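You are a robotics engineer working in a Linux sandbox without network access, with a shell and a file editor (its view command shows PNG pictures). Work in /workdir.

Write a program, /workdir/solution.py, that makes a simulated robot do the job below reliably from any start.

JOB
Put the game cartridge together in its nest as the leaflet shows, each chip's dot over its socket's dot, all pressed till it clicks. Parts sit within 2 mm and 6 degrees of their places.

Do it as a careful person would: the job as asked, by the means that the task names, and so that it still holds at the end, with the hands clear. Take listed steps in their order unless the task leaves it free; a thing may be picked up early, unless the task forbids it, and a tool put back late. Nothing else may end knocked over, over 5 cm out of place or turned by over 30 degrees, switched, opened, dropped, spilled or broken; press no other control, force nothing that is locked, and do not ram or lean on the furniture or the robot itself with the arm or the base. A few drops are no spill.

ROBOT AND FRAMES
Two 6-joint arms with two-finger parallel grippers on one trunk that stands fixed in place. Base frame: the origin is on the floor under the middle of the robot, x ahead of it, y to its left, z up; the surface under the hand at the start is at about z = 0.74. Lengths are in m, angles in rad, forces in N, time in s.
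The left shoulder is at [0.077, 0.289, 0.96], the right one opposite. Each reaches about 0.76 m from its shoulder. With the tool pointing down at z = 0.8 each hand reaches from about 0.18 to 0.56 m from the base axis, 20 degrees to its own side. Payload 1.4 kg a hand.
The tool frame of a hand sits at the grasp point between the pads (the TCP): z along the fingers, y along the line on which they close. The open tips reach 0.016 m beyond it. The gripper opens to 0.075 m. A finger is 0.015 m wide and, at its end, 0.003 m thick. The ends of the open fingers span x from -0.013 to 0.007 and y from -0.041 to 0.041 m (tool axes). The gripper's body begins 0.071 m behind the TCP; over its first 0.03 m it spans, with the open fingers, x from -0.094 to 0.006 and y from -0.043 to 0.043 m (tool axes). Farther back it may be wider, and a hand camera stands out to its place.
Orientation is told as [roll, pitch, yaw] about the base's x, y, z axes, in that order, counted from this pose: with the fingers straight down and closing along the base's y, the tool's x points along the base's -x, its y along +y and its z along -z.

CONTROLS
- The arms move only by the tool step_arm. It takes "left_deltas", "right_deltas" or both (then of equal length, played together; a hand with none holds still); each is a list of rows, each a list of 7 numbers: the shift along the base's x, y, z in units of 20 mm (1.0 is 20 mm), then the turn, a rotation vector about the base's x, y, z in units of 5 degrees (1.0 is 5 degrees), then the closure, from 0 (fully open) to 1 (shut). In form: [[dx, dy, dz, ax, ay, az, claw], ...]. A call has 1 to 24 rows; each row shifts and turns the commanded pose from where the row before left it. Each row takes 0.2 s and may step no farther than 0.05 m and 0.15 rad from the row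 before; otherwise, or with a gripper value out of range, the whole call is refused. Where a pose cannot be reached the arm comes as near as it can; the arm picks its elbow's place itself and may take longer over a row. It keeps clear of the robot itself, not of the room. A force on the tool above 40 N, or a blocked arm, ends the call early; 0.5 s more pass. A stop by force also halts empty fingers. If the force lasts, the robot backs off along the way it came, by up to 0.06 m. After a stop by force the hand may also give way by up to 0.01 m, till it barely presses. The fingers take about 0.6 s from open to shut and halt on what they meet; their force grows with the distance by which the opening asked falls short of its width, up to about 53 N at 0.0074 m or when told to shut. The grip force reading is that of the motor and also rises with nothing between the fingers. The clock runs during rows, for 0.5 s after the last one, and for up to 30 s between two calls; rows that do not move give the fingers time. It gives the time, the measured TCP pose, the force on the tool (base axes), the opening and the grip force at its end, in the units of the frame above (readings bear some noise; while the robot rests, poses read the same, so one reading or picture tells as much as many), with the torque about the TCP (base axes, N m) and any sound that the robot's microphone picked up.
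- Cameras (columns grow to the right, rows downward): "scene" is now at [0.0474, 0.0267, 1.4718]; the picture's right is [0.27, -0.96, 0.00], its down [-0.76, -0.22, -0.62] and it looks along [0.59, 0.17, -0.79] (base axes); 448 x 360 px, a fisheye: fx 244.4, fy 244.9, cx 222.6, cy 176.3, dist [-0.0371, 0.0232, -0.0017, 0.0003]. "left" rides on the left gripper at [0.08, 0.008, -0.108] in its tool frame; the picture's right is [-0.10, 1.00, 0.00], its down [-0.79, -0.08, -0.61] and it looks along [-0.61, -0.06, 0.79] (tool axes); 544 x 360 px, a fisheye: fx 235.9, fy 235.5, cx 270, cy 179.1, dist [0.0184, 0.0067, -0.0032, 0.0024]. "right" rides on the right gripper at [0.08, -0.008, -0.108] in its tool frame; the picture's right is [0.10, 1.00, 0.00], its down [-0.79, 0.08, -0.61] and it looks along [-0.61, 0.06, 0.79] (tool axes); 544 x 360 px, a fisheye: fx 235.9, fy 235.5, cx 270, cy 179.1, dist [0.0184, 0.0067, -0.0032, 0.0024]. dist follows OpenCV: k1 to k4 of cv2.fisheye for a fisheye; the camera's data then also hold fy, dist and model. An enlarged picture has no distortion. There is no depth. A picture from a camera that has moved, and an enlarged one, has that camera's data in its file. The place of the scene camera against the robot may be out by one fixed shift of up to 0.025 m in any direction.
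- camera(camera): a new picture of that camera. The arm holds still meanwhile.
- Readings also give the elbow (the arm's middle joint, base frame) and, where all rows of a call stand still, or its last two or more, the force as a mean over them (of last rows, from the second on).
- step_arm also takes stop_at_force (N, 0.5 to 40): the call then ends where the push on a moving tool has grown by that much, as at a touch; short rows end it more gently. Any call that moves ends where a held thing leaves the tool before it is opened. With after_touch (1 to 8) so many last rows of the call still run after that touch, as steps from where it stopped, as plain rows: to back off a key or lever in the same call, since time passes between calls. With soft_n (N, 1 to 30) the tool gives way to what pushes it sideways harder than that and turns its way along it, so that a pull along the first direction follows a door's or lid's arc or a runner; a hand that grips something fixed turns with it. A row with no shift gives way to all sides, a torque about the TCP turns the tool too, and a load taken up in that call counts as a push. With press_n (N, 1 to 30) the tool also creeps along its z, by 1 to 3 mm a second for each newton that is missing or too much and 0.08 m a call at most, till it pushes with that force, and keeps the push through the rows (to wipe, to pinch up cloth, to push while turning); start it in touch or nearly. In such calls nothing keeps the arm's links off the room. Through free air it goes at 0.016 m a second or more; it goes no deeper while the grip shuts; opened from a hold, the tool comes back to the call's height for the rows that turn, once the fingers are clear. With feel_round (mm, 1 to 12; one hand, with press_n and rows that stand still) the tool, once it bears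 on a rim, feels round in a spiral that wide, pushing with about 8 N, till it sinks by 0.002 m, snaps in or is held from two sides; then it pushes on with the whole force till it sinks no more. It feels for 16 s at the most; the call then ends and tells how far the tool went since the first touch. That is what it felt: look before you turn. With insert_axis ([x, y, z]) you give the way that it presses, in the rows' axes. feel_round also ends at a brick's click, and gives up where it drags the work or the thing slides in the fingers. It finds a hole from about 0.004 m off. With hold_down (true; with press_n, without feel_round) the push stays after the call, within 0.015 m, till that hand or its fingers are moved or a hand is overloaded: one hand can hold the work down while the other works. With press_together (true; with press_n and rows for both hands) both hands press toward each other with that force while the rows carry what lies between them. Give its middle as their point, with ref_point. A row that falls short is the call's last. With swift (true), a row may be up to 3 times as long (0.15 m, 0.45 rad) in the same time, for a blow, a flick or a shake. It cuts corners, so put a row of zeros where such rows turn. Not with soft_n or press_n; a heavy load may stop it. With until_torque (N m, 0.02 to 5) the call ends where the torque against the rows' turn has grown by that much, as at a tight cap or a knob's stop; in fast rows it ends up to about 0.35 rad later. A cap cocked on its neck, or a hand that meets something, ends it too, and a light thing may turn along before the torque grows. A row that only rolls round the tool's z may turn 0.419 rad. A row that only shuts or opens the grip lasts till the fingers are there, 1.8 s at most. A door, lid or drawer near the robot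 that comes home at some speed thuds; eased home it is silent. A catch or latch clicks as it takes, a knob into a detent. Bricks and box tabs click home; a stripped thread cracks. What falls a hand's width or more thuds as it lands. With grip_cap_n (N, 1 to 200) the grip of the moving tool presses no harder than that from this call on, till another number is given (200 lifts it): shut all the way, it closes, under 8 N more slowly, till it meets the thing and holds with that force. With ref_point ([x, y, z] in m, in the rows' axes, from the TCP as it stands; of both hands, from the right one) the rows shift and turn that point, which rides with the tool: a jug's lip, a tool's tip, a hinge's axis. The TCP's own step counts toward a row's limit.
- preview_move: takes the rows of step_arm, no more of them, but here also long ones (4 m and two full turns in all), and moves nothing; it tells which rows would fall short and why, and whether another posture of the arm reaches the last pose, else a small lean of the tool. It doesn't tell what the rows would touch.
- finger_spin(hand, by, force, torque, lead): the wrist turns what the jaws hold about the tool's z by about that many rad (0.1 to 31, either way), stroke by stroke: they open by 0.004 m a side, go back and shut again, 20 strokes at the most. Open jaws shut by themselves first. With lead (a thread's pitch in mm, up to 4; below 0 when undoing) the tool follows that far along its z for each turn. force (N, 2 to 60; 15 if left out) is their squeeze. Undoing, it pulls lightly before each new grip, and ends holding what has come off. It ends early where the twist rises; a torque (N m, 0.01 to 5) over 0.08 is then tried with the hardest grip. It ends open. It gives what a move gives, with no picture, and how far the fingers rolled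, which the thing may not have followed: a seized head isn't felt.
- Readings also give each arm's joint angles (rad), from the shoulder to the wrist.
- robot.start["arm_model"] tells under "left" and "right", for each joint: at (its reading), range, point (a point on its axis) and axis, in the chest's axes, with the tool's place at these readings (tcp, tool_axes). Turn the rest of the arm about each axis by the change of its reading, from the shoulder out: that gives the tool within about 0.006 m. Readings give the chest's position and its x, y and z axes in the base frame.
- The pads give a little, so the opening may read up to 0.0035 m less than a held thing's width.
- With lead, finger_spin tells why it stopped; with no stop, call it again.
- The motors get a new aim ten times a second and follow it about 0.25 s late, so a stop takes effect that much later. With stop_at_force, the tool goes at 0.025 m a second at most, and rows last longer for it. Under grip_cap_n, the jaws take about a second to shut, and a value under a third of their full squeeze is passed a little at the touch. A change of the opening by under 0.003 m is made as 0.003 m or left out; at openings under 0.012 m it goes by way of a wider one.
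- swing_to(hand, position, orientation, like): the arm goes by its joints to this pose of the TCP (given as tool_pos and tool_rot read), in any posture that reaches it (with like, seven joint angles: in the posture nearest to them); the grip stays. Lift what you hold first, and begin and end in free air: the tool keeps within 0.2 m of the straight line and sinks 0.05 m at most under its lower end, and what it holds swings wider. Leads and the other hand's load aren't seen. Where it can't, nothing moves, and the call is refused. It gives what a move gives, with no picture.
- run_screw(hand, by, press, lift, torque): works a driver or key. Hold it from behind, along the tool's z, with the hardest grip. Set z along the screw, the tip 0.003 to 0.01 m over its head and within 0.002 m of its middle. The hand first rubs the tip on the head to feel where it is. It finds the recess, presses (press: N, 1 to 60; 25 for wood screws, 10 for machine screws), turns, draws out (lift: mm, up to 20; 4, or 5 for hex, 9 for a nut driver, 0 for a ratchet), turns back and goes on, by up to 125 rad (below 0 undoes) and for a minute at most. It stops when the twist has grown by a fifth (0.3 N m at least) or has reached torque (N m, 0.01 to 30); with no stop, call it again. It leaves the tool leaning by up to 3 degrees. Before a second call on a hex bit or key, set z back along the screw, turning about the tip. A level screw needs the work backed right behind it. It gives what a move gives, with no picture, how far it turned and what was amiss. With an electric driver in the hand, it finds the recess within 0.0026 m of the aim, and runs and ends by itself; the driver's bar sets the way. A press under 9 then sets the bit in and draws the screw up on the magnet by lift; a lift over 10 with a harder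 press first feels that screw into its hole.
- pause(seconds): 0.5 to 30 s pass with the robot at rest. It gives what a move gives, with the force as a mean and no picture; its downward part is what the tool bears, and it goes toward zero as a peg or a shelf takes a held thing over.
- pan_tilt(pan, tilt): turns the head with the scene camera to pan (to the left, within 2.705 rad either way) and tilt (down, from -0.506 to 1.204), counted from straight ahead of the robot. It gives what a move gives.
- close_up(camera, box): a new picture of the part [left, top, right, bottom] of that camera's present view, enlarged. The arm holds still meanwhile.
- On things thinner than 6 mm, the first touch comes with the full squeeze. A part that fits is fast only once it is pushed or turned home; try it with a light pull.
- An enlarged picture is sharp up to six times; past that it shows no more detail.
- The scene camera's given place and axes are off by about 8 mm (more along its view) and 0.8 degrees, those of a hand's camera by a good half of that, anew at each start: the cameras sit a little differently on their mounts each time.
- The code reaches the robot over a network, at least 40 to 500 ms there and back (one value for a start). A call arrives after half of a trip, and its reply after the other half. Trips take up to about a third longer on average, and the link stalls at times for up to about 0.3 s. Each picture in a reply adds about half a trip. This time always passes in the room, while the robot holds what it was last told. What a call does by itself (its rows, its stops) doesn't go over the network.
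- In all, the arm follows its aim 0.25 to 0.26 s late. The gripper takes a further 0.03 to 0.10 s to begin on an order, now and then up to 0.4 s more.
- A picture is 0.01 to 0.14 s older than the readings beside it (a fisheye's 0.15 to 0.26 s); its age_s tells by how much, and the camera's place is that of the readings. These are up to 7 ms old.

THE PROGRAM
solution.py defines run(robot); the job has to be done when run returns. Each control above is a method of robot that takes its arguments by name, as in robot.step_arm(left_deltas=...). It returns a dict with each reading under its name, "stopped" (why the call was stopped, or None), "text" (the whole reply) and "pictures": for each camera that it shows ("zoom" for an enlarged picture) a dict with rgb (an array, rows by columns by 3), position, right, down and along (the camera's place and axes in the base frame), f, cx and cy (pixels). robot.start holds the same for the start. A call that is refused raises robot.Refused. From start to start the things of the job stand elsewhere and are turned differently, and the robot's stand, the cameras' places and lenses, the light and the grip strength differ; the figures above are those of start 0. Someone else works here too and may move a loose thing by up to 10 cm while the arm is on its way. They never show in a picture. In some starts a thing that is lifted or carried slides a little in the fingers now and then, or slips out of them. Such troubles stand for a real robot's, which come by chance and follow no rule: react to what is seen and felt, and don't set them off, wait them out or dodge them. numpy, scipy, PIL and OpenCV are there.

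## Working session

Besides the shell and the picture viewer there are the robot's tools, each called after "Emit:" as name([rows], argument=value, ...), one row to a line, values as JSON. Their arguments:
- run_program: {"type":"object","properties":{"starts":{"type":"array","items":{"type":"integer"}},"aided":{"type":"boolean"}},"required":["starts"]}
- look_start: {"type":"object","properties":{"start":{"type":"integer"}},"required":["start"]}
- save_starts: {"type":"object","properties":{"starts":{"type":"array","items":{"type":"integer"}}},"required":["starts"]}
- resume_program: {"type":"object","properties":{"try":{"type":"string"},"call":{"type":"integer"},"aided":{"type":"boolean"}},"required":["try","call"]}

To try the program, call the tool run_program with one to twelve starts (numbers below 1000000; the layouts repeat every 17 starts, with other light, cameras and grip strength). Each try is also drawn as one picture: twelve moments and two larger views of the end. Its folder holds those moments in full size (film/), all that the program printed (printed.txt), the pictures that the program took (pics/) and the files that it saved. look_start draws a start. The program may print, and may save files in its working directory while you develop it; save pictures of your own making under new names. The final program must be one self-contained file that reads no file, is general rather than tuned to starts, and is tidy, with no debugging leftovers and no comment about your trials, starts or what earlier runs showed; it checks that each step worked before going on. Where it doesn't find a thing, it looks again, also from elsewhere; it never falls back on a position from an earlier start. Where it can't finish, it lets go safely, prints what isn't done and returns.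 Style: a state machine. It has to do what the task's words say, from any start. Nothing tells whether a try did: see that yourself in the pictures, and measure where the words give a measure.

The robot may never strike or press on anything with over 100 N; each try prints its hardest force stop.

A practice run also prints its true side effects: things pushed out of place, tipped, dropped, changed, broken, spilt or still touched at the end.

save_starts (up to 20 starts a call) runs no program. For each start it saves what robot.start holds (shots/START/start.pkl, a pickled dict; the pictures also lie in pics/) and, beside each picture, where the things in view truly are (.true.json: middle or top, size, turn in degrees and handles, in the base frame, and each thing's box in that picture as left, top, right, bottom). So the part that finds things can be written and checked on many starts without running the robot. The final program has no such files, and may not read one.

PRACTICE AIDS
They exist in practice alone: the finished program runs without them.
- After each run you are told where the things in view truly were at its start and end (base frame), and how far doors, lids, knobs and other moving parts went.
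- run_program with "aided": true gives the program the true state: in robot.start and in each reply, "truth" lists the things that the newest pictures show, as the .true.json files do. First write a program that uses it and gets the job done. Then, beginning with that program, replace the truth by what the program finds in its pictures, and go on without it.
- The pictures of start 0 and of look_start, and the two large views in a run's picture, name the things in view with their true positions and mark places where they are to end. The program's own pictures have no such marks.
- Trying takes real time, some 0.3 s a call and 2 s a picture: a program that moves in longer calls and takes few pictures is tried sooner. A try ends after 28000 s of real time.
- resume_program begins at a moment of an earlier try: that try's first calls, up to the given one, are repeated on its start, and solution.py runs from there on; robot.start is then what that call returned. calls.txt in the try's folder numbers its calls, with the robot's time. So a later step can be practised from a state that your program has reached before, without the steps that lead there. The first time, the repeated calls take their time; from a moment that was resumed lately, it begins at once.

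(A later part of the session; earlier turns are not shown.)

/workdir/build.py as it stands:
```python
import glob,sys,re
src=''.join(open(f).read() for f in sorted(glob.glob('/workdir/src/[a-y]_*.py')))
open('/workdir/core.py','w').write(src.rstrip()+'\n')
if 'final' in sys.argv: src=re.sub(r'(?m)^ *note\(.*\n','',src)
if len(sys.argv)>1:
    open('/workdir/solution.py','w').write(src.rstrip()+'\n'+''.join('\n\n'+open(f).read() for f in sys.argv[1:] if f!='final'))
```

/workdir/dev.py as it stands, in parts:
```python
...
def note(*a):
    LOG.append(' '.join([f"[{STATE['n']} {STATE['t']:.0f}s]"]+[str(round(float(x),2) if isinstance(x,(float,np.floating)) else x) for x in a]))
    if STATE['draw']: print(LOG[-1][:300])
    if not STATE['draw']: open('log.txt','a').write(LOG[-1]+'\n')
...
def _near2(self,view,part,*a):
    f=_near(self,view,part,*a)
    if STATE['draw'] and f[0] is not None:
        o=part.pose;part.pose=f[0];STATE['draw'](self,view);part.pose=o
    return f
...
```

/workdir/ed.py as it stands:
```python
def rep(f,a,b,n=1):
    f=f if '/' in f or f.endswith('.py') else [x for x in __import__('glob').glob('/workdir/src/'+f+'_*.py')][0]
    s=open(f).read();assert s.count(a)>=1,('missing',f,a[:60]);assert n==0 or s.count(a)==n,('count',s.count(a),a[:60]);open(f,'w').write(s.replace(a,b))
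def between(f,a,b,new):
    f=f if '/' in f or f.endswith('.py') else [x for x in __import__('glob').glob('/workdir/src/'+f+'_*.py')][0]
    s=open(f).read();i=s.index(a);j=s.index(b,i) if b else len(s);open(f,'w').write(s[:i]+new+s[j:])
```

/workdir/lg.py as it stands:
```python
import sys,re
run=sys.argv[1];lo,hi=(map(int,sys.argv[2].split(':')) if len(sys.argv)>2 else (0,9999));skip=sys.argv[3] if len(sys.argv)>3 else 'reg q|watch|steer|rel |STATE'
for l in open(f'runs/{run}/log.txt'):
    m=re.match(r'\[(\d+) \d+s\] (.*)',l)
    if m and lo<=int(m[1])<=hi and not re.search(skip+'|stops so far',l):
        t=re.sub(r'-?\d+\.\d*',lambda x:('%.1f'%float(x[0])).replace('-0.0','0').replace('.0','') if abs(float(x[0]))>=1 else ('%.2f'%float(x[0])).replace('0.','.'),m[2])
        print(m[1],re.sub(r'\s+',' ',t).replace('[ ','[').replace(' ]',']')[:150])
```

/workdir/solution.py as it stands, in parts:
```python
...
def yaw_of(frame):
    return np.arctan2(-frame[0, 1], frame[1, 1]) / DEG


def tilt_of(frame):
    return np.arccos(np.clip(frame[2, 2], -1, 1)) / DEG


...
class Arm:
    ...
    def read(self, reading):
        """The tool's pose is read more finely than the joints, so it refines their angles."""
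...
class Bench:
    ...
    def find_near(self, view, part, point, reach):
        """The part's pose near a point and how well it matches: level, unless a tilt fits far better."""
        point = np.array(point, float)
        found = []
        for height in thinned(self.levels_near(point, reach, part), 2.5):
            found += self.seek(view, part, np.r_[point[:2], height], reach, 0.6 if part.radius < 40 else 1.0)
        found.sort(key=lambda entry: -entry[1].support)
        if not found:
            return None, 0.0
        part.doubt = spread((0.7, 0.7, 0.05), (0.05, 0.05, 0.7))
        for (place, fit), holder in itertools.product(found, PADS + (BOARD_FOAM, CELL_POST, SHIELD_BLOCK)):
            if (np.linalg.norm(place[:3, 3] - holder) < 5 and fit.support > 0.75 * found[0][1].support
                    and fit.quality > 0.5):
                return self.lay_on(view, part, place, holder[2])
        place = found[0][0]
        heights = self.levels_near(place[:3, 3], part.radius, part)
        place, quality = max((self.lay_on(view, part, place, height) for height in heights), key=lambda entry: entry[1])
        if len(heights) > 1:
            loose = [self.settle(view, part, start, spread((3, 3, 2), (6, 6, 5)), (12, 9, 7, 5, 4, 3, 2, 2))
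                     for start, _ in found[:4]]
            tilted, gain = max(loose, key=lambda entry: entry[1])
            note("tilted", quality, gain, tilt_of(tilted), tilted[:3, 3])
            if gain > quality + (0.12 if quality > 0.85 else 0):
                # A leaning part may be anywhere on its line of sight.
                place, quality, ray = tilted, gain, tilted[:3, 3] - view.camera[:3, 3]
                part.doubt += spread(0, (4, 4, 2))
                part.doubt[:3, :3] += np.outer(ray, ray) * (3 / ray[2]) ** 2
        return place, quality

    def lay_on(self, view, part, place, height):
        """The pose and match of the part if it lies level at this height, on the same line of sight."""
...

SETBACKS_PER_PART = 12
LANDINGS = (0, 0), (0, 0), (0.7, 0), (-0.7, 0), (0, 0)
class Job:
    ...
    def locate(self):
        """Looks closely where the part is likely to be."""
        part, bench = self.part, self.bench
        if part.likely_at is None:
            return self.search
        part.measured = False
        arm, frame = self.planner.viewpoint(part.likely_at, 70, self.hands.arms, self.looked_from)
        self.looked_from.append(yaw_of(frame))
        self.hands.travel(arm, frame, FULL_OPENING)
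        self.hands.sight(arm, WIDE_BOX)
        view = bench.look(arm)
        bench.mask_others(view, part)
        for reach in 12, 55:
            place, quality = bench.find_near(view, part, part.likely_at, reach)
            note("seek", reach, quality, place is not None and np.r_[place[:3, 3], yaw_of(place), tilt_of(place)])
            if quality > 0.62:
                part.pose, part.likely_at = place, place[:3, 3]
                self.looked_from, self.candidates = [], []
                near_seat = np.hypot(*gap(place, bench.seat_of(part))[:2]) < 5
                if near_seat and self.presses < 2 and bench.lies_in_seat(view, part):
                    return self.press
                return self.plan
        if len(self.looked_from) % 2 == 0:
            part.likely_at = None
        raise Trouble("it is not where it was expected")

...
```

```bash
cd /workdir && ls runs | tail -8; python3 lg.py 034_start22 0:9999 'reg q|steer|rel |STATE|through|back' | head -150
```

```text
027_start27
028_start27
029_start27
030_start27
031_start27
032_start27
033_start27
034_start22
1 rest .92 [-1.9 -4.9 2.6 -5.1 .61 .41] False
1 TROUBLE it is not in its seat
6 seek 12 .00 False
6 tilted .51 .64 5.7 [22.7 -48.4 17.5]
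6 seek 55 .64 [22.7 -48.4 17.5 91.1 5.7]
6 route right 18.1 .89 30 True [-13.4 -30.8 13.1] 89.9
12 TROUBLE the hand's camera shows nothing known
14 TROUBLE the hand's camera shows nothing known
18 tilted .57 .61 5.5 [22.6 -45.2 17.9]
18 seek 12 .61 [22.6 -45.2 17.9 87.2 5.5]
18 tilted .57 .65 5.4 [20.6 -43.9 20.2]
18 seek 55 .65 [20.6 -43.9 20.2 87 5.4]
18 route left 18.1 -2.8 35 True [-13.4 -30.8 13.1] -90.1
23 STOPPED stopped in row 5 (left hand): the arm was blocked (hand on something outside); the commanded pose is now the measured one
23 TROUBLE the arm was stopped
28 tilted .58 .00 4.1 [24.6 -45.3 15.9]
28 seek 12 .58 [23.2 -44.1 17.6 179.6 .00]
28 tilted .58 .56 5.5 [20.9 -42.6 20.2]
28 seek 55 .58 [23.2 -44.1 17.6 179.6 .00]
28 TROUBLE it is not where it was expected
32 tilted .59 .69 4.2 [31.5 -35.5 5.4]
32 seek 12 .69 [31.5 -35.5 5.4 1.6 4.2]
32 TROUBLE no arm can bring it to its seat
35 tilted .65 .66 1.1 [31.8 -37.4 5.8]
35 seek 12 .66 [31.8 -37.4 5.8 179.5 1.1]
35 TROUBLE no arm can bring it to its seat
38 tilted .42 .56 3.8 [27.2 -48.6 13.2]
38 seek 12 .56 [27.2 -48.6 13.2 2.7 3.8]
38 tilted .42 .54 1.1 [23.3 -49.4 16.5]
38 seek 55 .54 [23.3 -49.4 16.5 90.3 1.1]
38 TROUBLE it is not where it was expected
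42 seek 12 .00 False
42 tilted .51 .58 8.8 [30.1 -50.5 6.8]
42 seek 55 .58 [30.1 -50.5 6.8 92 8.8]
42 TROUBLE it is not where it was expected
54 seek 12 1 [-33.8 135.1 .00 9.8 .00]
54 route left 18.1 -80.2 25 True [-13.4 -30.8 13.1] -90.1
63 closed 17.1 [1 -.11 .28 -.12 -.14 -.08] [-.12 -.15 -.18 -.22 -.03 -.12]
64 grasp .95 [-.02 .21 .26 -1.9 -.17 .32] [1.8 -2.3 -.71 1.8 .22 -.89]
66 watch 1 [.02 .00 -.01 -.01 .37 .01]
69 watch .97 [.04 .00 -.01 -.00 .46 -.00]
71 watch .97 [-.38 -.00 -.12 .01 -1.6 -.01]
73 watch .97 [.03 .00 -.00 -.01 .33 .01]
76 watch .97 [.03 .00 -.00 -.01 .33 .02]
79 watch 1 [.03 .00 -.00 -.00 .34 .01]
81 watch .97 [.03 -.00 -.01 .00 .32 -.01]
83 watch 1 [.03 -.00 -.00 .00 .27 -.01]
83 before [.10 .31 2.4 2.2 .26 .60]
87 bore 27 [-.10, .10, 27.3]
89 SLID? .60 [.40, 1, 1, 1, 1] 1
89 watch 1 [4.1 .09 9.4 .11 -7.1 .22]
89 SLID [4.1 .09 9.4 .11 -7.1 .22]
89 TROUBLE it slid in the fingers
89 route left 17.5 -89 19.7 False [-75 -35 .00] -89.4
92 SLID? .26 [.26, .77, .77, .70, .77] 1
92 watch .77 [-.06 -.02 -6.3 -.11 27.1 -.20]
92 SLID [-.06 -.02 -6.3 -.11 27.1 -.20]
92 TROUBLE it slid in the fingers
92 route left 17.5 -89.5 46.8 True [-13.4 -30.8 13.1] -89.7
95 watch .77 [.06 -.03 .03 -.02 .06 -.03]
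97 watch .81 [.08 .07 .05 .02 -.01 .09]
99 SLID? .60 [.65, .44, .55, .75, .62] .86
99 watch .75 [.64 .02 1.6 1.9 -8.8 1.5]
99 SLID [.64 .02 1.6 1.9 -8.8 1.5]
99 TROUBLE it slid in the fingers
99 route left 17.5 -89.7 38 True [-13.4 -30.8 13.1] -87.3
102 SLID? .36 [.58, .57, .60, .57, .58] .81
102 watch .58 [.08 -.02 .39 -.30 -2.4 -.49]
104 SLID? .42 [.45, .73, .73, 1, .43] .77
104 watch .73 [-.39 .01 -1.7 .18 8.1 .32]
104 SLID [-.39 .01 -1.7 .18 8.1 .32]
106 SLID? .54 [.71, .74, .62, .65, .74] .74
106 watch .74 [.00 -.05 -.13 -3.1 .72 -2.8]
108 watch .62 [-.05 -.01 -.11 .02 .82 -.05]
110 watch .74 [-.05 -.01 -.11 .03 .82 -.06]
112 watch .70 [-.04 -.01 -.10 .03 .80 -.06]
115 watch .72 [-.05 -.01 -.11 .03 .82 -.05]
117 SLID? .00 [.00] .72
117 watch .00 [.00 .00 .00 .00 .00 .00]
117 landed [-1.7 .80 -2.2 -1.8 1.6 .09] 335.2 26.7
119 SLID? .51 [.54, .69, .59, .31, .56] .68
119 watch .69 [.96 .07 2.3 -.70 -14.8 -.71]
119 SLID [.96 .07 2.3 -.70 -14.8 -.71]
119 TROUBLE it slid in the fingers
129 set [.47 .10 .00 -.01 .03 .48]
131 let go 10.4
```

```bash
cd /workdir && cat pv.py; python3 pv.py 034_start22 64,83,89,92,99,117 3 480
```

```text
"python3 pv.py RUN calls [cols size]: the raw pictures of these calls"
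import sys,pickle,glob,cv2,numpy as np
run=sys.argv[1];rec=pickle.load(open(f'runs/{run}/rec.pkl','rb'));want=set(eval('np.r_['+sys.argv[2]+']').tolist())
F=sorted(glob.glob(f'runs/{run}/pics/*_zoom.png'),key=lambda f:int(f.split('/')[-1].split('_')[0]));L=[];N=int(sys.argv[4]) if len(sys.argv)>4 else 500;C=int(sys.argv[3]) if len(sys.argv)>3 else 3
for i,(m,k,r) in enumerate(rec['log'],1):
    if 'zoom' in r['pictures']:
        f=F.pop(0)
        if i in want:
            im=cv2.resize(cv2.imread(f),(N,N),interpolation=cv2.INTER_AREA);im=(255*(im/255)**0.8).astype(np.uint8);cv2.putText(im,str(i),(4,16),0,.55,(255,255,0),1);L.append(im)
L+=[0*L[0]]*(-len(L)%C);cv2.imwrite('v/a.png',np.vstack([np.hstack(L[i:i+C]) for i in range(0,len(L),C)]))
```

View /workdir/v/a.png

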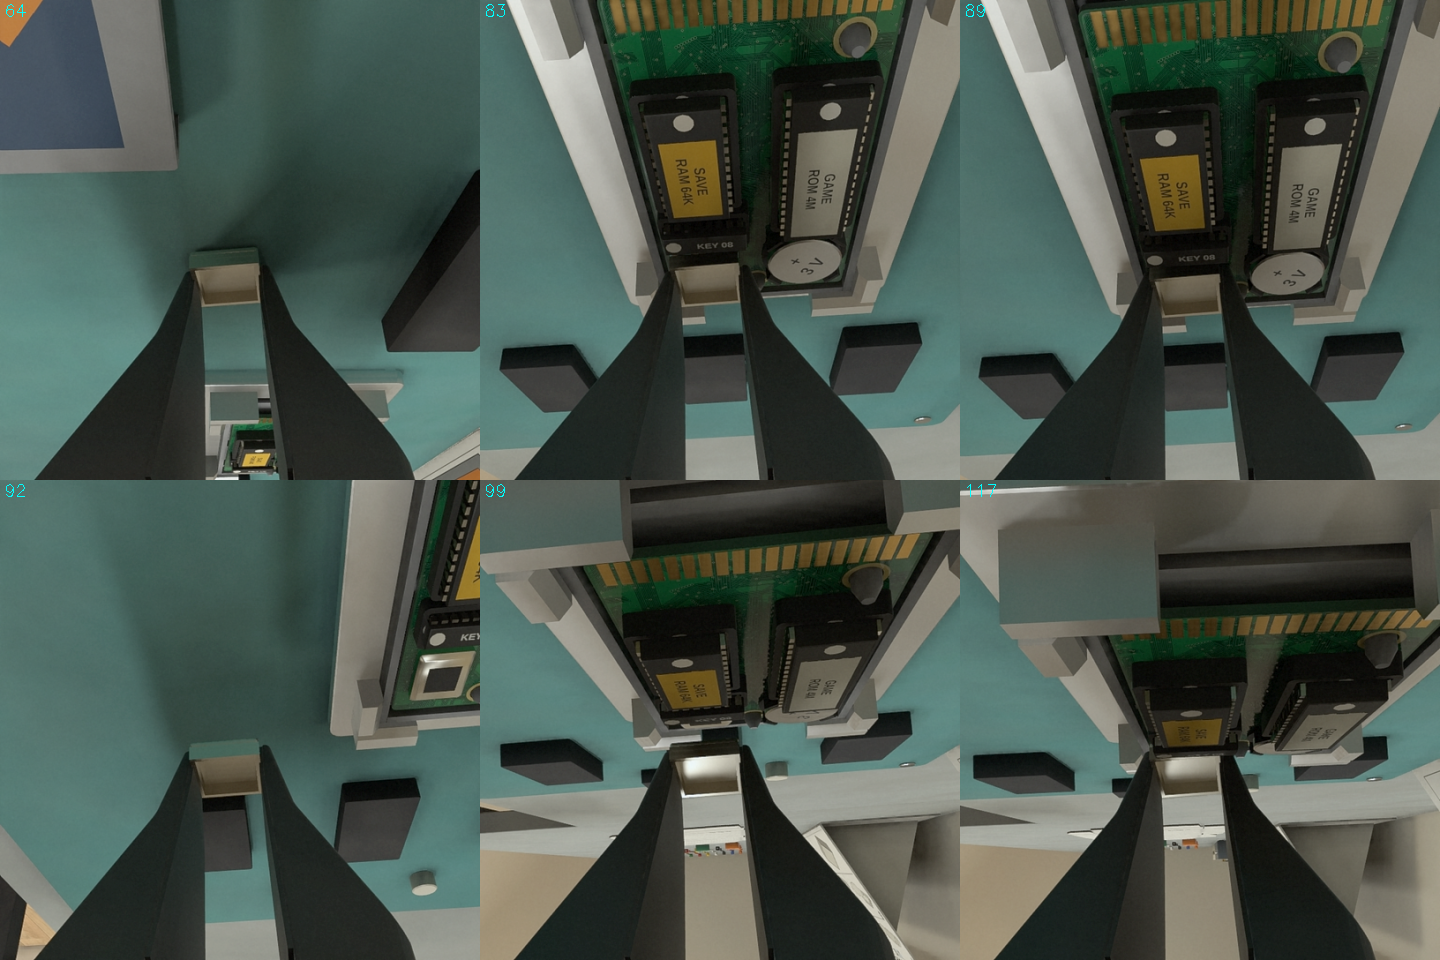

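```bash
cd /workdir && python3 - <<'E'
import glob,re,collections
Q=collections.defaultdict(list)
for d in sorted(glob.glob('runs/02[24]_*')+glob.glob('runs/03[0-3]_*')):
    part=''
    for l in open(d+'/log.txt'):
        m=re.match(r'\[(\d+) \d+s\] (.*)',l)
        if not m: continue
        t=m[2]
        if t.startswith('STATE'): part=' '.join(t.split()[2:4])
        if t.startswith('seek'):
            q=float(t.split()[2]); Q[part].append(q)
            if 0.5<q<0.85: print(d[5:],m[1],part,re.sub(r'\s+',' ',t))
for p,v in Q.items(): print(p,len(v),sorted(v)[:14])
E
```

```text
022_start10 55 game chip seek 12 0.82 [ 50.06 -125.02 10.21 -0.12 0.01]
022_start11 41 board seek 12 0.8 [ 34.48 138.55 12.05 179.97 0.03]
022_start11 186 save chip seek 12 0.84 [ -19.98 -125.01 10.2 179.97 0. ]
022_start11 333 lock chip seek 12 0.78 [ -86.95 -117.15 10.2 179.95 0. ]
022_start11 342 lock chip seek 12 0.84 [ -87.13 -116.94 10.2 -179.42 0. ]
022_start11 552 tin shield seek 12 0.8 [ -54.79 -190.13 7.99 -179.29 0. ]
022_start14 161 save chip seek 12 0.77 [-74.04 -68.76 0.01 120.13 0. ]
022_start15 178 save chip seek 12 0.83 [ -20.08 -124.16 10.21 119.94 0. ]
022_start15 235 lock chip seek 12 0.75 [ -90.03 -125.06 10.2 -179.79 0. ]
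022_start4 16 board seek 12 0.82 [ 35.16 139.87 12.08 179.76 0.03]
022_start6 186 lock chip seek 12 0.75 [ -89.93 -125.06 10.2 179.83 0. ]
024_start17 169 lock chip seek 12 0.82 [ -89.88 -124.93 10.2 -179.92 0. ]
024_start18 209 coin cell seek 12 0.83 [ 16.04 -190.25 9. 17.99 0. ]
024_start19 277 tin shield seek 12 0.74 [ -55.16 -189.91 7.99 -0.02 0. ]
024_start21 213 save chip seek 12 0.83 [ -19.96 -124.89 10.2 179.96 0. ]
024_start21 260 lock chip seek 12 0.83 [ -89.91 -124.96 10.2 -179.92 0. ]
024_start22 115 game chip seek 12 0.83 [ 50.1 -124.97 10.21 0.12 0.01]
024_start22 189 save chip seek 12 0.84 [ -20. -124.97 10.2 179.94 0. ]
024_start22 539 tin shield seek 12 0.8 [-21.43 -36.02 16.61 90.05 0.01]
024_start22 559 tin shield seek 12 0.79 [-19.85 -32.71 13.8 -0.38 0. ]
024_start22 576 tin shield seek 12 0.81 [-16.25 -36.96 5.8 -0.32 0. ]
024_start22 579 tin shield seek 12 0.8 [-16.24 -36.84 5.8 -0.19 0. ]
024_start23 155 save chip seek 12 0.84 [ -21.08 -125.72 10.2 150.04 0. ]
024_start23 203 lock chip seek 12 0.82 [ -89.9 -125.03 10.2 179.95 0. ]
024_start24 189 lock chip seek 12 0.82 [ -89.88 -125.04 10.2 179.54 0. ]
024_start25 55 game chip seek 12 0.77 [ 50.06 -125.09 10.21 -0.2 0.01]
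024_start26 376 tin shield seek 12 0.8 [ -53.51 -191.11 8. 89.98 0. ]
024_start27 97 game chip seek 12 0.83 [ 50.4 -124.09 10.2 -0.75 0. ]
024_start27 267 coin cell seek 12 0.84 [ 15.33 -190.12 9. 7.9 0. ]
024_start27 393 tin shield seek 12 0.83 [-17.12 -36.19 5.8 89.78 0. ]
024_start27 396 tin shield seek 12 0.77 [-18.24 -30.11 13.1 90.1 0. ]
024_start27 413 tin shield seek 12 0.83 [-13.88 -30.26 0. 89.8 0. ]
024_start27 416 tin shield seek 12 0.73 [-17.84 -34.97 13.1 90.73 0. ]
024_start27 455 tin shield seek 12 0.71 [-16.75 -30.02 13.1 0.07 0. ]
024_start27 476 tin shield seek 12 0.76 [-17.39 -29.63 13.1 89.94 0. ]
024_start27 518 tin shield seek 12 0.75 [-17.8 -35.84 13.1 90.24 0. ]
024_start28 76 game chip seek 12 0.73 [ 50.01 -125.04 10.21 0. 0.01]
024_start28 283 lock chip seek 12 0.84 [ -89.93 -124.93 10.2 -179.86 0. ]Traceback (most recent call last):
  File "<stdin>", line 5, in <module>
FileNotFoundError: [Errno 2] No such file or directory: 'runs/030_start27/log.txt'
```

```bash
cd /workdir && python3 - <<'E'
from ed import *
rep('e','''        """The part's pose near a point and how well it matches: level, unless a tilt fits far better."""''','''        """The part's pose near a point, if it is there. On a holder, a poorer match will do."""''')
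rep('e','''        if not found:
            return None, 0.0
''','''        if not found:
            return None
''')
rep('e','''                return self.lay_on(view, part, place, holder[2])
''','''                place, quality = self.lay_on(view, part, place, holder[2])
                note("seek", reach, quality, "holder")
                return place if quality > 0.6 else None
''')
rep('e','''        return place, quality

    def lay_on''','''        note("seek", reach, quality, np.r_[place[:3, 3], yaw_of(place), tilt_of(place)])
        return place if quality > 0.72 else None

    def lay_on''')
rep('h','''            place, quality = bench.find_near(view, part, part.likely_at, reach)
            note("seek", reach, quality, place is not None and np.r_[place[:3, 3], yaw_of(place), tilt_of(place)])
            if quality > 0.62:
''','''            place = bench.find_near(view, part, part.likely_at, reach)
            if place is not None:
''')
rep('h','SETBACKS_PER_PART = 12','SETBACKS_PER_PART = 14')
E
python3 - <<'E'
s=open('/workdir/dev.py').read()
s=s.replace("""    if STATE['draw'] and f[0] is not None:
        o=part.pose;part.pose=f[0];""","""    note('found',f is not None and np.r_[f[:3,3],yaw_of(f),tilt_of(f)])
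    if STATE['draw'] and f is not None:
        o=part.pose;part.pose=f;""")
open('/workdir/dev.py','w').write(s)
E
grep -n "find_near" *.py | grep -v "^sol\|^core"; python3 build.py dev.py; cp solution.py sol035.py; cp -r src src035; python3 t3.py 0:3 | tail -25
```

```text
dev.py:43:_near=Bench.find_near
dev.py:50:Bench.find_near=_near2
mkcache.py:1:"python3 mkcache.py sol RUN...: views at find_near / lies_in_seat with the bench's state"
mkcache.py:28:    wrap('find_near');wrap('lies_in_seat');S.STATE['draw']=lambda *a:0
t5.py:3:    if e['call']==375 and e['kind']=='find_near':
t5.py:4:        b,v,p=load(e);pl,q=b.find_near(v,p,*e['args']);print(fmt(pl),q,v.camera[:3,3]);pts=carry(pl,p.shape.points)
t6.py:6:    if e['kind']=='find_near':
t6.py:7:        pl,q=b.find_near(v,p,*e['args']);o,oq=e['result']
0 (360, 10)  | bo l51:90>-90p-0/10 | ga r40:-0>-0p-0/10 | sa r16:-90>90p-5/10 | lo l20:-0>-90p-0/10 | co r20:-0>-0p-0/7 | ti r18:90>90p-0/10 | fr l58:46>-90p-0/10 4
1 (360, 110)  | bo l51:90>-90p-0/10 | ga l40:-0>-0p-0/10 e0.90>1.69 | sa l16:-90>90p-10/10 | lo l20:-0>-90p-0/10 | co l20:30>-0p-0/7 e0.93>1.59 | ti r18:90>90p10/10 | fr l58:-32>-90p-0/10 5
2 (460, 10)  | bo l51:90>-90p5/10 e1.36>0.86 | ga r40:-0>-0p15/10 e1.26>0.90 | sa r16:-90>90p10/10 e1.56>0.90 | lo l20:-0>-90p20/10 | co r20:-0>90p10/10 e1.49>0.93 | ti r18:90>90p-0/10 e1.80>0.90 | fr l58:26>-90p5/10 e2.12>0.86 4
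```

Emit:
run_program(starts=[29,30,31,32,33,34,35,36,37,38,39,40])

```text
start 29: the program ran to its end; ended at 489 s after 425 calls; force stops 0; side effects: none; picture: runs/035_start29/film.png
truly, at the start (base frame, m): cartridge board middle [0.395, 0.1, 0.763], turned 90.0 degrees; game chip middle [0.41, -0.165, 0.762], turned -90.0 degrees; save chip middle [0.34, -0.165, 0.762], turned 90.0 degrees; lock chip middle [0.27, -0.165, 0.762], turned 0.0 degrees; coin cell middle [0.375, -0.23, 0.759], turned -90.0 degrees; tin shield middle [0.305, -0.23, 0.759], turned -90.0 degrees; cartridge front shell middle [0.233, 0.071, 0.754], turned -148.0 degrees; cartridge back shell middle [0.36, -0.04, 0.76], turned -90.0 degrees; teal job tray middle [0.325, -0.04, 0.767], turned -90.0 degrees; leaflet middle [0.58, -0.04, 0.873], turned -90.0 degrees
truly, at the end (base frame, m): cartridge board middle [0.359, -0.041, 0.763], turned -90.0 degrees; game chip middle [0.373, -0.033, 0.766], turned -90.0 degrees; save chip middle [0.346, -0.028, 0.766], turned -90.0 degrees; lock chip middle [0.346, -0.052, 0.766], turned -90.0 degrees; coin cell middle [0.372, -0.069, 0.764], turned 0.0 degrees; tin shield middle [0.345, -0.071, 0.764], turned -89.0 degrees; cartridge front shell middle [0.359, -0.041, 0.768], turned -90.0 degrees; white parts box inner wall middle [0.272, -0.75, 0.741], turned to 0.0 degrees (shut 90.0, open 0.0); cartridge back shell middle [0.359, -0.041, 0.76], turned -90.0 degrees; teal job tray middle [0.325, -0.04, 0.767], turned -90.0 degrees; white parts box wall top middle [0.272, -0.775, 0.741], turned to -0.0 degrees (shut 90.0, open 0.0)
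truly, parts that move: white parts box inner wall turns from 90 (shut) to 0 (open) degrees: 0 at the start, 0 to 0 on the way, 0 at the end; white parts box wall top turns from 90 (shut) to 0 (open) degrees: -0 at the start, -0 to -0 on the way, -0 at the end; white parts box front wall turns from 90 (shut) to 0 (open) degrees: -0 at the start, -0 to -0 on the way, -0 at the end
The cartridge is together.

start 30: the program ran to its end; ended at 566 s after 513 calls; force stops 0; side effects: none; picture: runs/035_start30/film.png
truly, at the start (base frame, m): cartridge board middle [0.545, 0.05, 0.763], turned 90.0 degrees; game chip middle [0.56, -0.215, 0.762], turned -90.0 degrees; save chip middle [0.49, -0.215, 0.762], turned 90.0 degrees; lock chip middle [0.42, -0.215, 0.762], turned 0.0 degrees; coin cell middle [0.525, -0.28, 0.759], turned -90.0 degrees; tin shield middle [0.455, -0.28, 0.759], turned -90.0 degrees; cartridge front shell middle [0.454, 0.128, 0.754], turned -90.0 degrees; teal job tray middle [0.475, -0.09, 0.767], turned -90.0 degrees; cartridge back shell middle [0.51, -0.09, 0.76], turned -90.0 degrees; leaflet middle [0.733, -0.087, 0.873], turned -91.0 degrees
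truly, at the end (base frame, m): cartridge board middle [0.51, -0.09, 0.763], turned -90.0 degrees; save chip middle [0.496, -0.077, 0.766], turned -90.0 degrees; lock chip middle [0.497, -0.102, 0.766], turned -91.0 degrees; coin cell middle [0.523, -0.118, 0.764], turned 180.0 degrees; tin shield middle [0.496, -0.121, 0.764], turned -89.0 degrees; cartridge front shell middle [0.51, -0.09, 0.768], turned -90.0 degrees; teal job tray middle [0.475, -0.09, 0.767], turned -90.0 degrees; cartridge back shell middle [0.51, -0.09, 0.76], turned -90.0 degrees
The cartridge is together.

start 31: the program ran to its end; ended at 806 s after 641 calls; force stops 0; side effects: none; picture: runs/035_start31/film.png
truly, at the start (base frame, m): cartridge board middle [0.545, 0.2, 0.763], turned 90.0 degrees; game chip middle [0.56, -0.065, 0.762], turned -90.0 degrees; save chip middle [0.49, -0.065, 0.762], turned 90.0 degrees; lock chip middle [0.42, -0.065, 0.762], turned 0.0 degrees; coin cell middle [0.525, -0.13, 0.759], turned -90.0 degrees; tin shield middle [0.455, -0.13, 0.759], turned -90.0 degrees; cartridge front shell middle [0.352, -0.05, 0.754], turned -73.0 degrees; teal job tray middle [0.475, 0.06, 0.767], turned -90.0 degrees; cartridge back shell middle [0.51, 0.06, 0.76], turned -90.0 degrees
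truly, at the end (base frame, m): cartridge board middle [0.51, 0.061, 0.763], turned -90.0 degrees; save chip middle [0.496, 0.074, 0.766], turned -90.0 degrees; lock chip middle [0.497, 0.049, 0.766], turned -88.0 degrees; coin cell middle [0.523, 0.033, 0.764], turned 165.0 degrees; tin shield middle [0.496, 0.03, 0.764], turned -91.0 degrees; cartridge front shell middle [0.51, 0.061, 0.768], turned -90.0 degrees; white parts box inner wall middle [0.422, -0.65, 0.741], turned to 0.0 degrees (shut 90.0, open 0.0); white parts box right front ear middle [0.313, -0.699, 0.741], turned to -0.0 degrees (shut 90.0, open 0.0); white parts box wall top middle [0.422, -0.675, 0.741], turned to -0.0 degrees (shut 90.0, open 0.0); white parts box front wall middle [0.422, -0.701, 0.741], turned to -0.0 degrees (shut 90.0, open 0.0); teal job tray middle [0.475, 0.06, 0.767], turned -90.0 degrees
truly, parts that move: white parts box inner wall turns from 90 (shut) to 0 (open) degrees: 0 at the start, 0 to 0 on the way, 0 at the end; white parts box right front ear turns from 90 (shut) to 0 (open) degrees: -0 at the start, -0 to -0 on the way, -0 at the end; white parts box wall top turns from 90 (shut) to 0 (open) degrees: -0 at the start, -0 to -0 on the way, -0 at the end; white parts box front wall turns from 90 (shut) to 0 (open) degrees: -0 at the start, -0 to -0 on the way, -0 at the end; white parts box left front ear turns from 90 (shut) to 0 (open) degrees: -0 at the start, -0 to -0 on the way, -0 at the end
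The cartridge is together.

start 32: the program ran to its end; ended at 624 s after 470 calls; force stops 0; side effects: none; picture: runs/035_start32/film.png
truly, at the start (base frame, m): cartridge board middle [0.445, 0.2, 0.763], turned 90.0 degrees; game chip middle [0.46, -0.065, 0.762], turned -90.0 degrees; save chip middle [0.39, -0.065, 0.762], turned 90.0 degrees; lock chip middle [0.32, -0.065, 0.762], turned 0.0 degrees; coin cell middle [0.425, -0.13, 0.759], turned -90.0 degrees; tin shield middle [0.355, -0.13, 0.759], turned -90.0 degrees; cartridge front shell middle [0.415, 0.293, 0.753], turned 175.0 degrees; cartridge back shell middle [0.41, 0.06, 0.76], turned -90.0 degrees; teal job tray middle [0.375, 0.06, 0.767], turned -90.0 degrees; white parts box inner wall middle [0.322, -0.65, 0.741], turned to 0.0 degrees (shut 90.0, open 0.0); white parts box wall top middle [0.322, -0.675, 0.741], turned to -0.0 degrees (shut 90.0, open 0.0); leaflet middle [0.63, 0.06, 0.873], turned -90.0 degrees; white parts box front wall middle [0.322, -0.701, 0.741], turned to -0.0 degrees (shut 90.0, open 0.0); white parts box right front ear middle [0.213, -0.699, 0.741], turned to -0.0 degrees (shut 90.0, open 0.0); white parts box left front ear middle [0.431, -0.699, 0.741], turned to -0.0 degrees (shut 90.0, open 0.0)
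truly, at the end (base frame, m): cartridge board middle [0.41, 0.059, 0.763], turned -90.0 degrees; game chip middle [0.423, 0.068, 0.766], turned -89.0 degrees; save chip middle [0.396, 0.072, 0.766], turned -91.0 degrees; lock chip middle [0.397, 0.048, 0.766], turned -91.0 degrees; coin cell middle [0.423, 0.032, 0.764], turned -107.0 degrees; tin shield middle [0.396, 0.029, 0.764], turned -90.0 degrees; cartridge front shell middle [0.41, 0.06, 0.768], turned -90.0 degrees; white parts box inner wall middle [0.322, -0.65, 0.741], turned to 0.0 degrees (shut 90.0, open 0.0); white parts box wall top middle [0.322, -0.675, 0.741], turned to -0.0 degrees (shut 90.0, open 0.0); white parts box right front ear middle [0.213, -0.699, 0.741], turned to -0.0 degrees (shut 90.0, open 0.0); white parts box front wall middle [0.322, -0.701, 0.741], turned to -0.0 degrees (shut 90.0, open 0.0); teal job tray middle [0.375, 0.06, 0.767], turned -90.0 degrees; cartridge back shell middle [0.41, 0.06, 0.76], turned -90.0 degrees; white parts box left front ear middle [0.431, -0.699, 0.741], turned to -0.0 degrees (shut 90.0, open 0.0)
truly, parts that move: white parts box inner wall turns from 90 (shut) to 0 (open) degrees: 0 at the start, 0 to 0 on the way, 0 at the end; white parts box wall top turns from 90 (shut) to 0 (open) degrees: -0 at the start, -0 to -0 on the way, -0 at the end; white parts box front wall turns from 90 (shut) to 0 (open) degrees: -0 at the start, -0 to -0 on the way, -0 at the end; white parts box right front ear turns from 90 (shut) to 0 (open) degrees: -0 at the start, -0 to -0 on the way, -0 at the end; white parts box left front ear turns from 90 (shut) to 0 (open) degrees: -0 at the start, -0 to -0 on the way, -0 at the end
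The cartridge is together.

start 33: the program ran to its end; ended at 582 s after 497 calls; force stops 0; side effects: none; picture: runs/035_start33/film.png
truly, at the start (base frame, m): cartridge board middle [0.495, 0.15, 0.763], turned 90.0 degrees; game chip middle [0.51, -0.115, 0.762], turned -90.0 degrees; save chip middle [0.44, -0.115, 0.762], turned 90.0 degrees; lock chip middle [0.37, -0.115, 0.762], turned 0.0 degrees; coin cell middle [0.475, -0.18, 0.759], turned -90.0 degrees; tin shield middle [0.405, -0.18, 0.759], turned -90.0 degrees; cartridge front shell middle [0.327, -0.014, 0.754], turned -81.0 degrees; teal job tray middle [0.425, 0.01, 0.767], turned -90.0 degrees; cartridge back shell middle [0.46, 0.01, 0.76], turned -90.0 degrees; leaflet middle [0.68, 0.01, 0.873], turned -90.0 degrees
truly, at the end (base frame, m): cartridge board middle [0.46, 0.01, 0.763], turned -90.0 degrees; game chip middle [0.474, 0.018, 0.766], turned -90.0 degrees; save chip middle [0.447, 0.023, 0.766], turned -90.0 degrees; lock chip middle [0.447, -0.001, 0.766], turned -90.0 degrees; coin cell middle [0.474, -0.018, 0.764], turned 17.0 degrees; tin shield middle [0.446, -0.02, 0.764], turned 90.0 degrees; cartridge front shell middle [0.46, 0.01, 0.768], turned -90.0 degrees; white parts box inner wall middle [0.372, -0.7, 0.741], turned to 0.0 degrees (shut 90.0, open 0.0); white parts box wall top middle [0.372, -0.725, 0.741], turned to -0.0 degrees (shut 90.0, open 0.0); white parts box right front ear middle [0.263, -0.748, 0.741], turned to -0.0 degrees (shut 90.0, open 0.0); white parts box front wall middle [0.372, -0.751, 0.741], turned to -0.0 degrees (shut 90.0, open 0.0)
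truly, parts that move: white parts box inner wall turns from 90 (shut) to 0 (open) degrees: 0 at the start, 0 to 0 on the way, 0 at the end; white parts box wall top turns from 90 (shut) to 0 (open) degrees: -0 at the start, -0 to -0 on the way, -0 at the end; white parts box front wall turns from 90 (shut) to 0 (open) degrees: -0 at the start, -0 to -0 on the way, -0 at the end; white parts box right front ear turns from 90 (shut) to 0 (open) degrees: -0 at the start, -0 to -0 on the way, -0 at the end
The cartridge is together.

start 34: the program ran to its end; ended at 541 s after 347 calls; force stops 0; side effects: none; picture: runs/035_start34/film.png
truly, at the start (base frame, m): cartridge board middle [0.395, 0.15, 0.763], turned 90.0 degrees; game chip middle [0.41, -0.115, 0.762], turned -90.0 degrees; save chip middle [0.34, -0.115, 0.762], turned 90.0 degrees; lock chip middle [0.27, -0.115, 0.762], turned 0.0 degrees; coin cell middle [0.375, -0.18, 0.759], turned -90.0 degrees; tin shield middle [0.305, -0.18, 0.759], turned -90.0 degrees; cartridge front shell middle [0.231, 0.008, 0.754], turned 46.0 degrees; teal job tray middle [0.325, 0.01, 0.767], turned -90.0 degrees; cartridge back shell middle [0.36, 0.01, 0.76], turned -90.0 degrees; leaflet middle [0.58, 0.01, 0.873], turned -90.0 degrees
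truly, at the end (base frame, m): cartridge board middle [0.36, 0.01, 0.763], turned -90.0 degrees; game chip middle [0.373, 0.018, 0.766], turned -90.0 degrees; save chip middle [0.346, 0.023, 0.766], turned -89.0 degrees; lock chip middle [0.347, -0.001, 0.766], turned -91.0 degrees; coin cell middle [0.373, -0.018, 0.764], turned -106.0 degrees; tin shield middle [0.346, -0.02, 0.764], turned -90.0 degrees; cartridge front shell middle [0.359, 0.01, 0.768], turned -90.0 degrees; white parts box inner wall middle [0.272, -0.7, 0.741], turned to 0.0 degrees (shut 90.0, open 0.0); white parts box wall top middle [0.272, -0.725, 0.741], turned to -0.0 degrees (shut 90.0, open 0.0); white parts box front wall middle [0.272, -0.751, 0.741], turned to -0.0 degrees (shut 90.0, open 0.0); white parts box right front ear middle [0.163, -0.749, 0.741], turned to -0.0 degrees (shut 90.0, open 0.0); white parts box left front ear middle [0.381, -0.749, 0.741], turned to -0.0 degrees (shut 90.0, open 0.0); teal job tray middle [0.325, 0.01, 0.767], turned -90.0 degrees; cartridge back shell middle [0.359, 0.01, 0.76], turned -90.0 degrees
truly, parts that move: white parts box inner wall turns from 90 (shut) to 0 (open) degrees: 0 at the start, 0 to 0 on the way, 0 at the end; white parts box wall top turns from 90 (shut) to 0 (open) degrees: -0 at the start, -0 to -0 on the way, -0 at the end; white parts box front wall turns from 90 (shut) to 0 (open) degrees: -0 at the start, -0 to -0 on the way, -0 at the end; white parts box right front ear turns from 90 (shut) to 0 (open) degrees: -0 at the start, -0 to -0 on the way, -0 at the end; white parts box left front ear turns from 90 (shut) to 0 (open) degrees: -0 at the start, -0 to -0 on the way, -0 at the end
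The cartridge is together.

start 35: the program ran to its end; ended at 584 s after 382 calls; force stops 0; side effects: none; picture: runs/035_start35/film.png
truly, at the start (base frame, m): cartridge board middle [0.395, 0.25, 0.763], turned 90.0 degrees; game chip middle [0.41, -0.015, 0.762], turned -90.0 degrees; save chip middle [0.34, -0.015, 0.762], turned 90.0 degrees; lock chip middle [0.27, -0.015, 0.762], turned 0.0 degrees; coin cell middle [0.375, -0.08, 0.759], turned -90.0 degrees; tin shield middle [0.305, -0.08, 0.759], turned -90.0 degrees; cartridge front shell middle [0.254, 0.125, 0.754], turned -32.0 degrees; cartridge back shell middle [0.36, 0.11, 0.76], turned -90.0 degrees; teal job tray middle [0.325, 0.11, 0.767], turned -90.0 degrees; leaflet middle [0.58, 0.11, 0.873], turned -90.0 degrees
truly, at the end (base frame, m): cartridge board middle [0.359, 0.111, 0.763], turned -90.0 degrees; game chip middle [0.373, 0.119, 0.766], turned -90.0 degrees; save chip middle [0.346, 0.124, 0.766], turned -89.0 degrees; lock chip middle [0.346, 0.099, 0.766], turned -90.0 degrees; coin cell middle [0.372, 0.083, 0.764], turned -129.0 degrees; tin shield middle [0.345, 0.08, 0.764], turned -91.0 degrees; cartridge front shell middle [0.359, 0.11, 0.768], turned -90.0 degrees; white parts box inner wall middle [0.272, -0.6, 0.741], turned to 0.0 degrees (shut 90.0, open 0.0); white parts box wall top middle [0.272, -0.625, 0.741], turned to -0.0 degrees (shut 90.0, open 0.0); white parts box front wall middle [0.272, -0.651, 0.741], turned to -0.0 degrees (shut 90.0, open 0.0); white parts box right front ear middle [0.163, -0.649, 0.741], turned to -0.0 degrees (shut 90.0, open 0.0); white parts box left front ear middle [0.381, -0.649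, 0.741], turned to -0.0 degrees (shut 90.0, open 0.0); teal job tray middle [0.325, 0.11, 0.767], turned -90.0 degrees; cartridge back shell middle [0.359, 0.11, 0.76], turned -90.0 degrees; white parts box middle [0.272, -0.75, 0.741], turned -180.0 degrees; white parts box right side middle [0.163, -0.75, 0.741], turned to 0.0 degrees (shut 90.0, open 0.0)
truly, parts that move: white parts box inner wall turns from 90 (shut) to 0 (open) degrees: 0 at the start, 0 to 0 on the way, 0 at the end; white parts box wall top turns from 90 (shut) to 0 (open) degrees: -0 at the start, -0 to -0 on the way, -0 at the end; white parts box front wall turns from 90 (shut) to 0 (open) degrees: -0 at the start, -0 to -0 on the way, -0 at the end; white parts box right front ear turns from 90 (shut) to 0 (open) degrees: -0 at the start, -0 to -0 on the way, -0 at the end; white parts box left front ear turns from 90 (shut) to 0 (open) degrees: -0 at the start, -0 to -0 on the way, -0 at the end; white parts box right side turns from 90 (shut) to 0 (open) degrees: 0 at the start, 0 to 0 on the way, 0 at the end; white parts box left side turns from 90 (shut) to 0 (open) degrees: 0 at the start, 0 to 0 on the way, 0 at the end
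The cartridge is together.

start 36: the program ran to its end; ended at 640 s after 500 calls; force stops 0; side effects: none; picture: runs/035_start36/film.png
truly, at the start (base frame, m): cartridge board middle [0.495, 0.15, 0.763], turned 90.0 degrees; game chip middle [0.51, -0.115, 0.762], turned -90.0 degrees; save chip middle [0.44, -0.115, 0.762], turned 90.0 degrees; lock chip middle [0.37, -0.115, 0.762], turned 0.0 degrees; coin cell middle [0.475, -0.18, 0.759], turned -90.0 degrees; tin shield middle [0.405, -0.18, 0.759], turned -90.0 degrees; cartridge front shell middle [0.315, 0.128, 0.754], turned 26.0 degrees; teal job tray middle [0.425, 0.01, 0.767], turned -90.0 degrees; cartridge back shell middle [0.46, 0.01, 0.76], turned -90.0 degrees; leaflet middle [0.68, 0.01, 0.873], turned -90.0 degrees
truly, at the end (base frame, m): cartridge board middle [0.459, 0.011, 0.763], turned -90.0 degrees; game chip middle [0.473, 0.019, 0.766], turned -90.0 degrees; save chip middle [0.446, 0.024, 0.766], turned -91.0 degrees; lock chip middle [0.446, -0.001, 0.766], turned -90.0 degrees; coin cell middle [0.472, -0.017, 0.764], turned -27.0 degrees; tin shield middle [0.445, -0.02, 0.764], turned 90.0 degrees; cartridge front shell middle [0.46, 0.011, 0.768], turned -90.0 degrees; white parts box inner wall middle [0.372, -0.7, 0.741], turned to 0.0 degrees (shut 90.0, open 0.0); white parts box wall top middle [0.372, -0.725, 0.741], turned to -0.0 degrees (shut 90.0, open 0.0); white parts box right front ear middle [0.263, -0.748, 0.741], turned to -0.0 degrees (shut 90.0, open 0.0); white parts box front wall middle [0.372, -0.751, 0.741], turned to -0.0 degrees (shut 90.0, open 0.0)
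truly, parts that move: white parts box inner wall turns from 90 (shut) to 0 (open) degrees: 0 at the start, 0 to 0 on the way, 0 at the end; white parts box wall top turns from 90 (shut) to 0 (open) degrees: -0 at the start, -0 to -0 on the way, -0 at the end; white parts box front wall turns from 90 (shut) to 0 (open) degrees: -0 at the start, -0 to -0 on the way, -0 at the end; white parts box right front ear turns from 90 (shut) to 0 (open) degrees: -0 at the start, -0 to -0 on the way, -0 at the end
The cartridge is together.

start 37: the program ran to its end; ended at 617 s after 489 calls; force stops 0; side effects: none; picture: runs/035_start37/film.png
truly, at the start (base frame, m): cartridge board middle [0.495, 0.1, 0.763], turned 90.0 degrees; game chip middle [0.51, -0.165, 0.762], turned -90.0 degrees; save chip middle [0.44, -0.165, 0.762], turned 90.0 degrees; lock chip middle [0.37, -0.165, 0.762], turned 0.0 degrees; coin cell middle [0.475, -0.23, 0.759], turned -90.0 degrees; tin shield middle [0.405, -0.23, 0.759], turned -90.0 degrees; cartridge front shell middle [0.338, -0.052, 0.754], turned 149.0 degrees; teal job tray middle [0.425, -0.04, 0.767], turned -90.0 degrees; cartridge back shell middle [0.46, -0.04, 0.76], turned -90.0 degrees; leaflet middle [0.68, -0.04, 0.873], turned -90.0 degrees
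truly, at the end (base frame, m): cartridge board middle [0.46, -0.04, 0.763], turned -90.0 degrees; save chip middle [0.446, -0.027, 0.766], turned -91.0 degrees; lock chip middle [0.447, -0.052, 0.766], turned -90.0 degrees; coin cell middle [0.473, -0.068, 0.764], turned 12.0 degrees; tin shield middle [0.446, -0.071, 0.764], turned 89.0 degrees; cartridge front shell middle [0.46, -0.04, 0.768], turned -90.0 degrees; white parts box inner wall middle [0.372, -0.75, 0.741], turned to 0.0 degrees (shut 90.0, open 0.0); teal job tray middle [0.425, -0.04, 0.767], turned -90.0 degrees; white parts box wall top middle [0.372, -0.775, 0.741], turned to -0.0 degrees (shut 90.0, open 0.0); cartridge back shell middle [0.46, -0.04, 0.76], turned -90.0 degrees
truly, parts that move: white parts box inner wall turns from 90 (shut) to 0 (open) degrees: 0 at the start, 0 to 0 on the way, 0 at the end; white parts box wall top turns from 90 (shut) to 0 (open) degrees: -0 at the start, -0 to -0 on the way, -0 at the end
The cartridge is together.

start 38: the program ran to its end; ended at 715 s after 526 calls; force stops 0; side effects: none; picture: runs/035_start38/film.png
truly, at the start (base frame, m): cartridge board middle [0.545, 0.05, 0.763], turned 90.0 degrees; game chip middle [0.56, -0.215, 0.762], turned -90.0 degrees; save chip middle [0.49, -0.215, 0.762], turned 90.0 degrees; lock chip middle [0.42, -0.215, 0.762], turned 0.0 degrees; coin cell middle [0.525, -0.28, 0.759], turned -90.0 degrees; tin shield middle [0.455, -0.28, 0.759], turned -90.0 degrees; cartridge front shell middle [0.381, 0.026, 0.754], turned 138.0 degrees; teal job tray middle [0.475, -0.09, 0.767], turned -90.0 degrees; cartridge back shell middle [0.51, -0.09, 0.76], turned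 -90.0 degrees
truly, at the end (base frame, m): cartridge board middle [0.51, -0.09, 0.763], turned -90.0 degrees; game chip middle [0.523, -0.082, 0.766], turned -89.0 degrees; save chip middle [0.496, -0.077, 0.766], turned -90.0 degrees; lock chip middle [0.497, -0.102, 0.766], turned -91.0 degrees; coin cell middle [0.523, -0.118, 0.764], turned 104.0 degrees; tin shield middle [0.496, -0.121, 0.764], turned -91.0 degrees; cartridge front shell middle [0.51, -0.09, 0.768], turned -90.0 degrees; teal job tray middle [0.475, -0.09, 0.767], turned -90.0 degrees; cartridge back shell middle [0.51, -0.09, 0.76], turned -90.0 degrees
The cartridge is together.

start 39: the program ran to its end; ended at 455 s after 479 calls; force stops 0; side effects: none; picture: runs/035_start39/film.png
truly, at the start (base frame, m): cartridge board middle [0.545, 0.15, 0.763], turned 90.0 degrees; game chip middle [0.56, -0.115, 0.762], turned -90.0 degrees; save chip middle [0.49, -0.115, 0.762], turned 90.0 degrees; lock chip middle [0.42, -0.115, 0.762], turned 0.0 degrees; coin cell middle [0.525, -0.18, 0.759], turned -90.0 degrees; tin shield middle [0.455, -0.18, 0.759], turned -90.0 degrees; cartridge front shell middle [0.413, 0.221, 0.754], turned -176.0 degrees; white parts box inner wall middle [0.422, -0.7, 0.741], turned to 0.0 degrees (shut 90.0, open 0.0); white parts box right front ear middle [0.313, -0.749, 0.741], turned to -0.0 degrees (shut 90.0, open 0.0); white parts box wall top middle [0.422, -0.725, 0.741], turned to -0.0 degrees (shut 90.0, open 0.0); white parts box front wall middle [0.422, -0.751, 0.741], turned to -0.0 degrees (shut 90.0, open 0.0)
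truly, at the end (base frame, m): cartridge board middle [0.51, 0.01, 0.763], turned -90.0 degrees; game chip middle [0.523, 0.018, 0.766], turned -91.0 degrees; save chip middle [0.496, 0.023, 0.766], turned -91.0 degrees; lock chip middle [0.491, 0.003, 0.768], turned -90.0 degrees; coin cell middle [0.525, -0.18, 0.759], turned -90.0 degrees; tin shield middle [0.455, -0.18, 0.759], turned -90.0 degrees; cartridge front shell middle [0.413, 0.221, 0.754], turned -176.0 degrees; white parts box inner wall middle [0.422, -0.7, 0.741], turned to 0.0 degrees (shut 90.0, open 0.0); white parts box right front ear middle [0.313, -0.749, 0.741], turned to -0.0 degrees (shut 90.0, open 0.0); white parts box wall top middle [0.422, -0.725, 0.741], turned to -0.0 degrees (shut 90.0, open 0.0); white parts box front wall middle [0.422, -0.751, 0.741], turned to -0.0 degrees (shut 90.0, open 0.0)
truly, parts that move: white parts box inner wall turns from 90 (shut) to 0 (open) degrees: 0 at the start, 0 to 0 on the way, 0 at the end; white parts box right front ear turns from 90 (shut) to 0 (open) degrees: -0 at the start, -0 to -0 on the way, -0 at the end; white parts box wall top turns from 90 (shut) to 0 (open) degrees: -0 at the start, -0 to -0 on the way, -0 at the end; white parts box front wall turns from 90 (shut) to 0 (open) degrees: -0 at the start, -0 to -0 on the way, -0 at the end
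Giving up on the lock chip: it is nowhere on the tray.
Not in place: lock chip, coin cell, tin shield, front shell.

start 40: the program ran to its end; ended at 609 s after 393 calls; force stops 0; side effects: none; picture: runs/035_start40/film.png
truly, at the start (base frame, m): cartridge board middle [0.445, 0.2, 0.763], turned 90.0 degrees; game chip middle [0.46, -0.065, 0.762], turned -90.0 degrees; save chip middle [0.39, -0.065, 0.762], turned 90.0 degrees; lock chip middle [0.32, -0.065, 0.762], turned 0.0 degrees; coin cell middle [0.425, -0.13, 0.759], turned -90.0 degrees; tin shield middle [0.355, -0.13, 0.759], turned -90.0 degrees; cartridge front shell middle [0.42, 0.293, 0.753], turned 178.0 degrees; cartridge back shell middle [0.41, 0.06, 0.76], turned -90.0 degrees; teal job tray middle [0.375, 0.06, 0.767], turned -90.0 degrees; leaflet middle [0.63, 0.06, 0.873], turned -90.0 degrees
truly, at the end (base frame, m): cartridge board middle [0.41, 0.06, 0.763], turned -90.0 degrees; game chip middle [0.423, 0.068, 0.766], turned -91.0 degrees; save chip middle [0.396, 0.073, 0.766], turned -91.0 degrees; lock chip middle [0.397, 0.049, 0.766], turned -91.0 degrees; coin cell middle [0.423, 0.032, 0.764], turned -107.0 degrees; tin shield middle [0.395, 0.03, 0.764], turned -90.0 degrees; cartridge front shell middle [0.47, 0.367, 0.746], turned 131.0 degrees; white parts box inner wall middle [0.322, -0.65, 0.741], turned to 0.0 degrees (shut 90.0, open 0.0); white parts box wall top middle [0.322, -0.675, 0.741], turned to -0.0 degrees (shut 90.0, open 0.0); white parts box front wall middle [0.322, -0.701, 0.741], turned to -0.0 degrees (shut 90.0, open 0.0); white parts box right front ear middle [0.213, -0.698, 0.741], turned to -0.0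 degrees (shut 90.0, open 0.0); white parts box left front ear middle [0.431, -0.698, 0.741], turned to -0.0 degrees (shut 90.0, open 0.0); teal job tray middle [0.375, 0.06, 0.767], turned -90.0 degrees; cartridge back shell middle [0.41, 0.06, 0.76], turned -90.0 degrees
truly, parts that move: white parts box inner wall turns from 90 (shut) to 0 (open) degrees: 0 at the start, 0 to 0 on the way, 0 at the end; white parts box wall top turns from 90 (shut) to 0 (open) degrees: -0 at the start, -0 to -0 on the way, -0 at the end; white parts box right front ear turns from 90 (shut) to 0 (open) degrees: -0 at the start, -0 to -0 on the way, -0 at the end; white parts box front wall turns from 90 (shut) to 0 (open) degrees: -0 at the start, -0 to -0 on the way, -0 at the end; white parts box left front ear turns from 90 (shut) to 0 (open) degrees: -0 at the start, -0 to -0 on the way, -0 at the end
Giving up on the front shell: it is nowhere on the tray.
Not in place: front shell.
```

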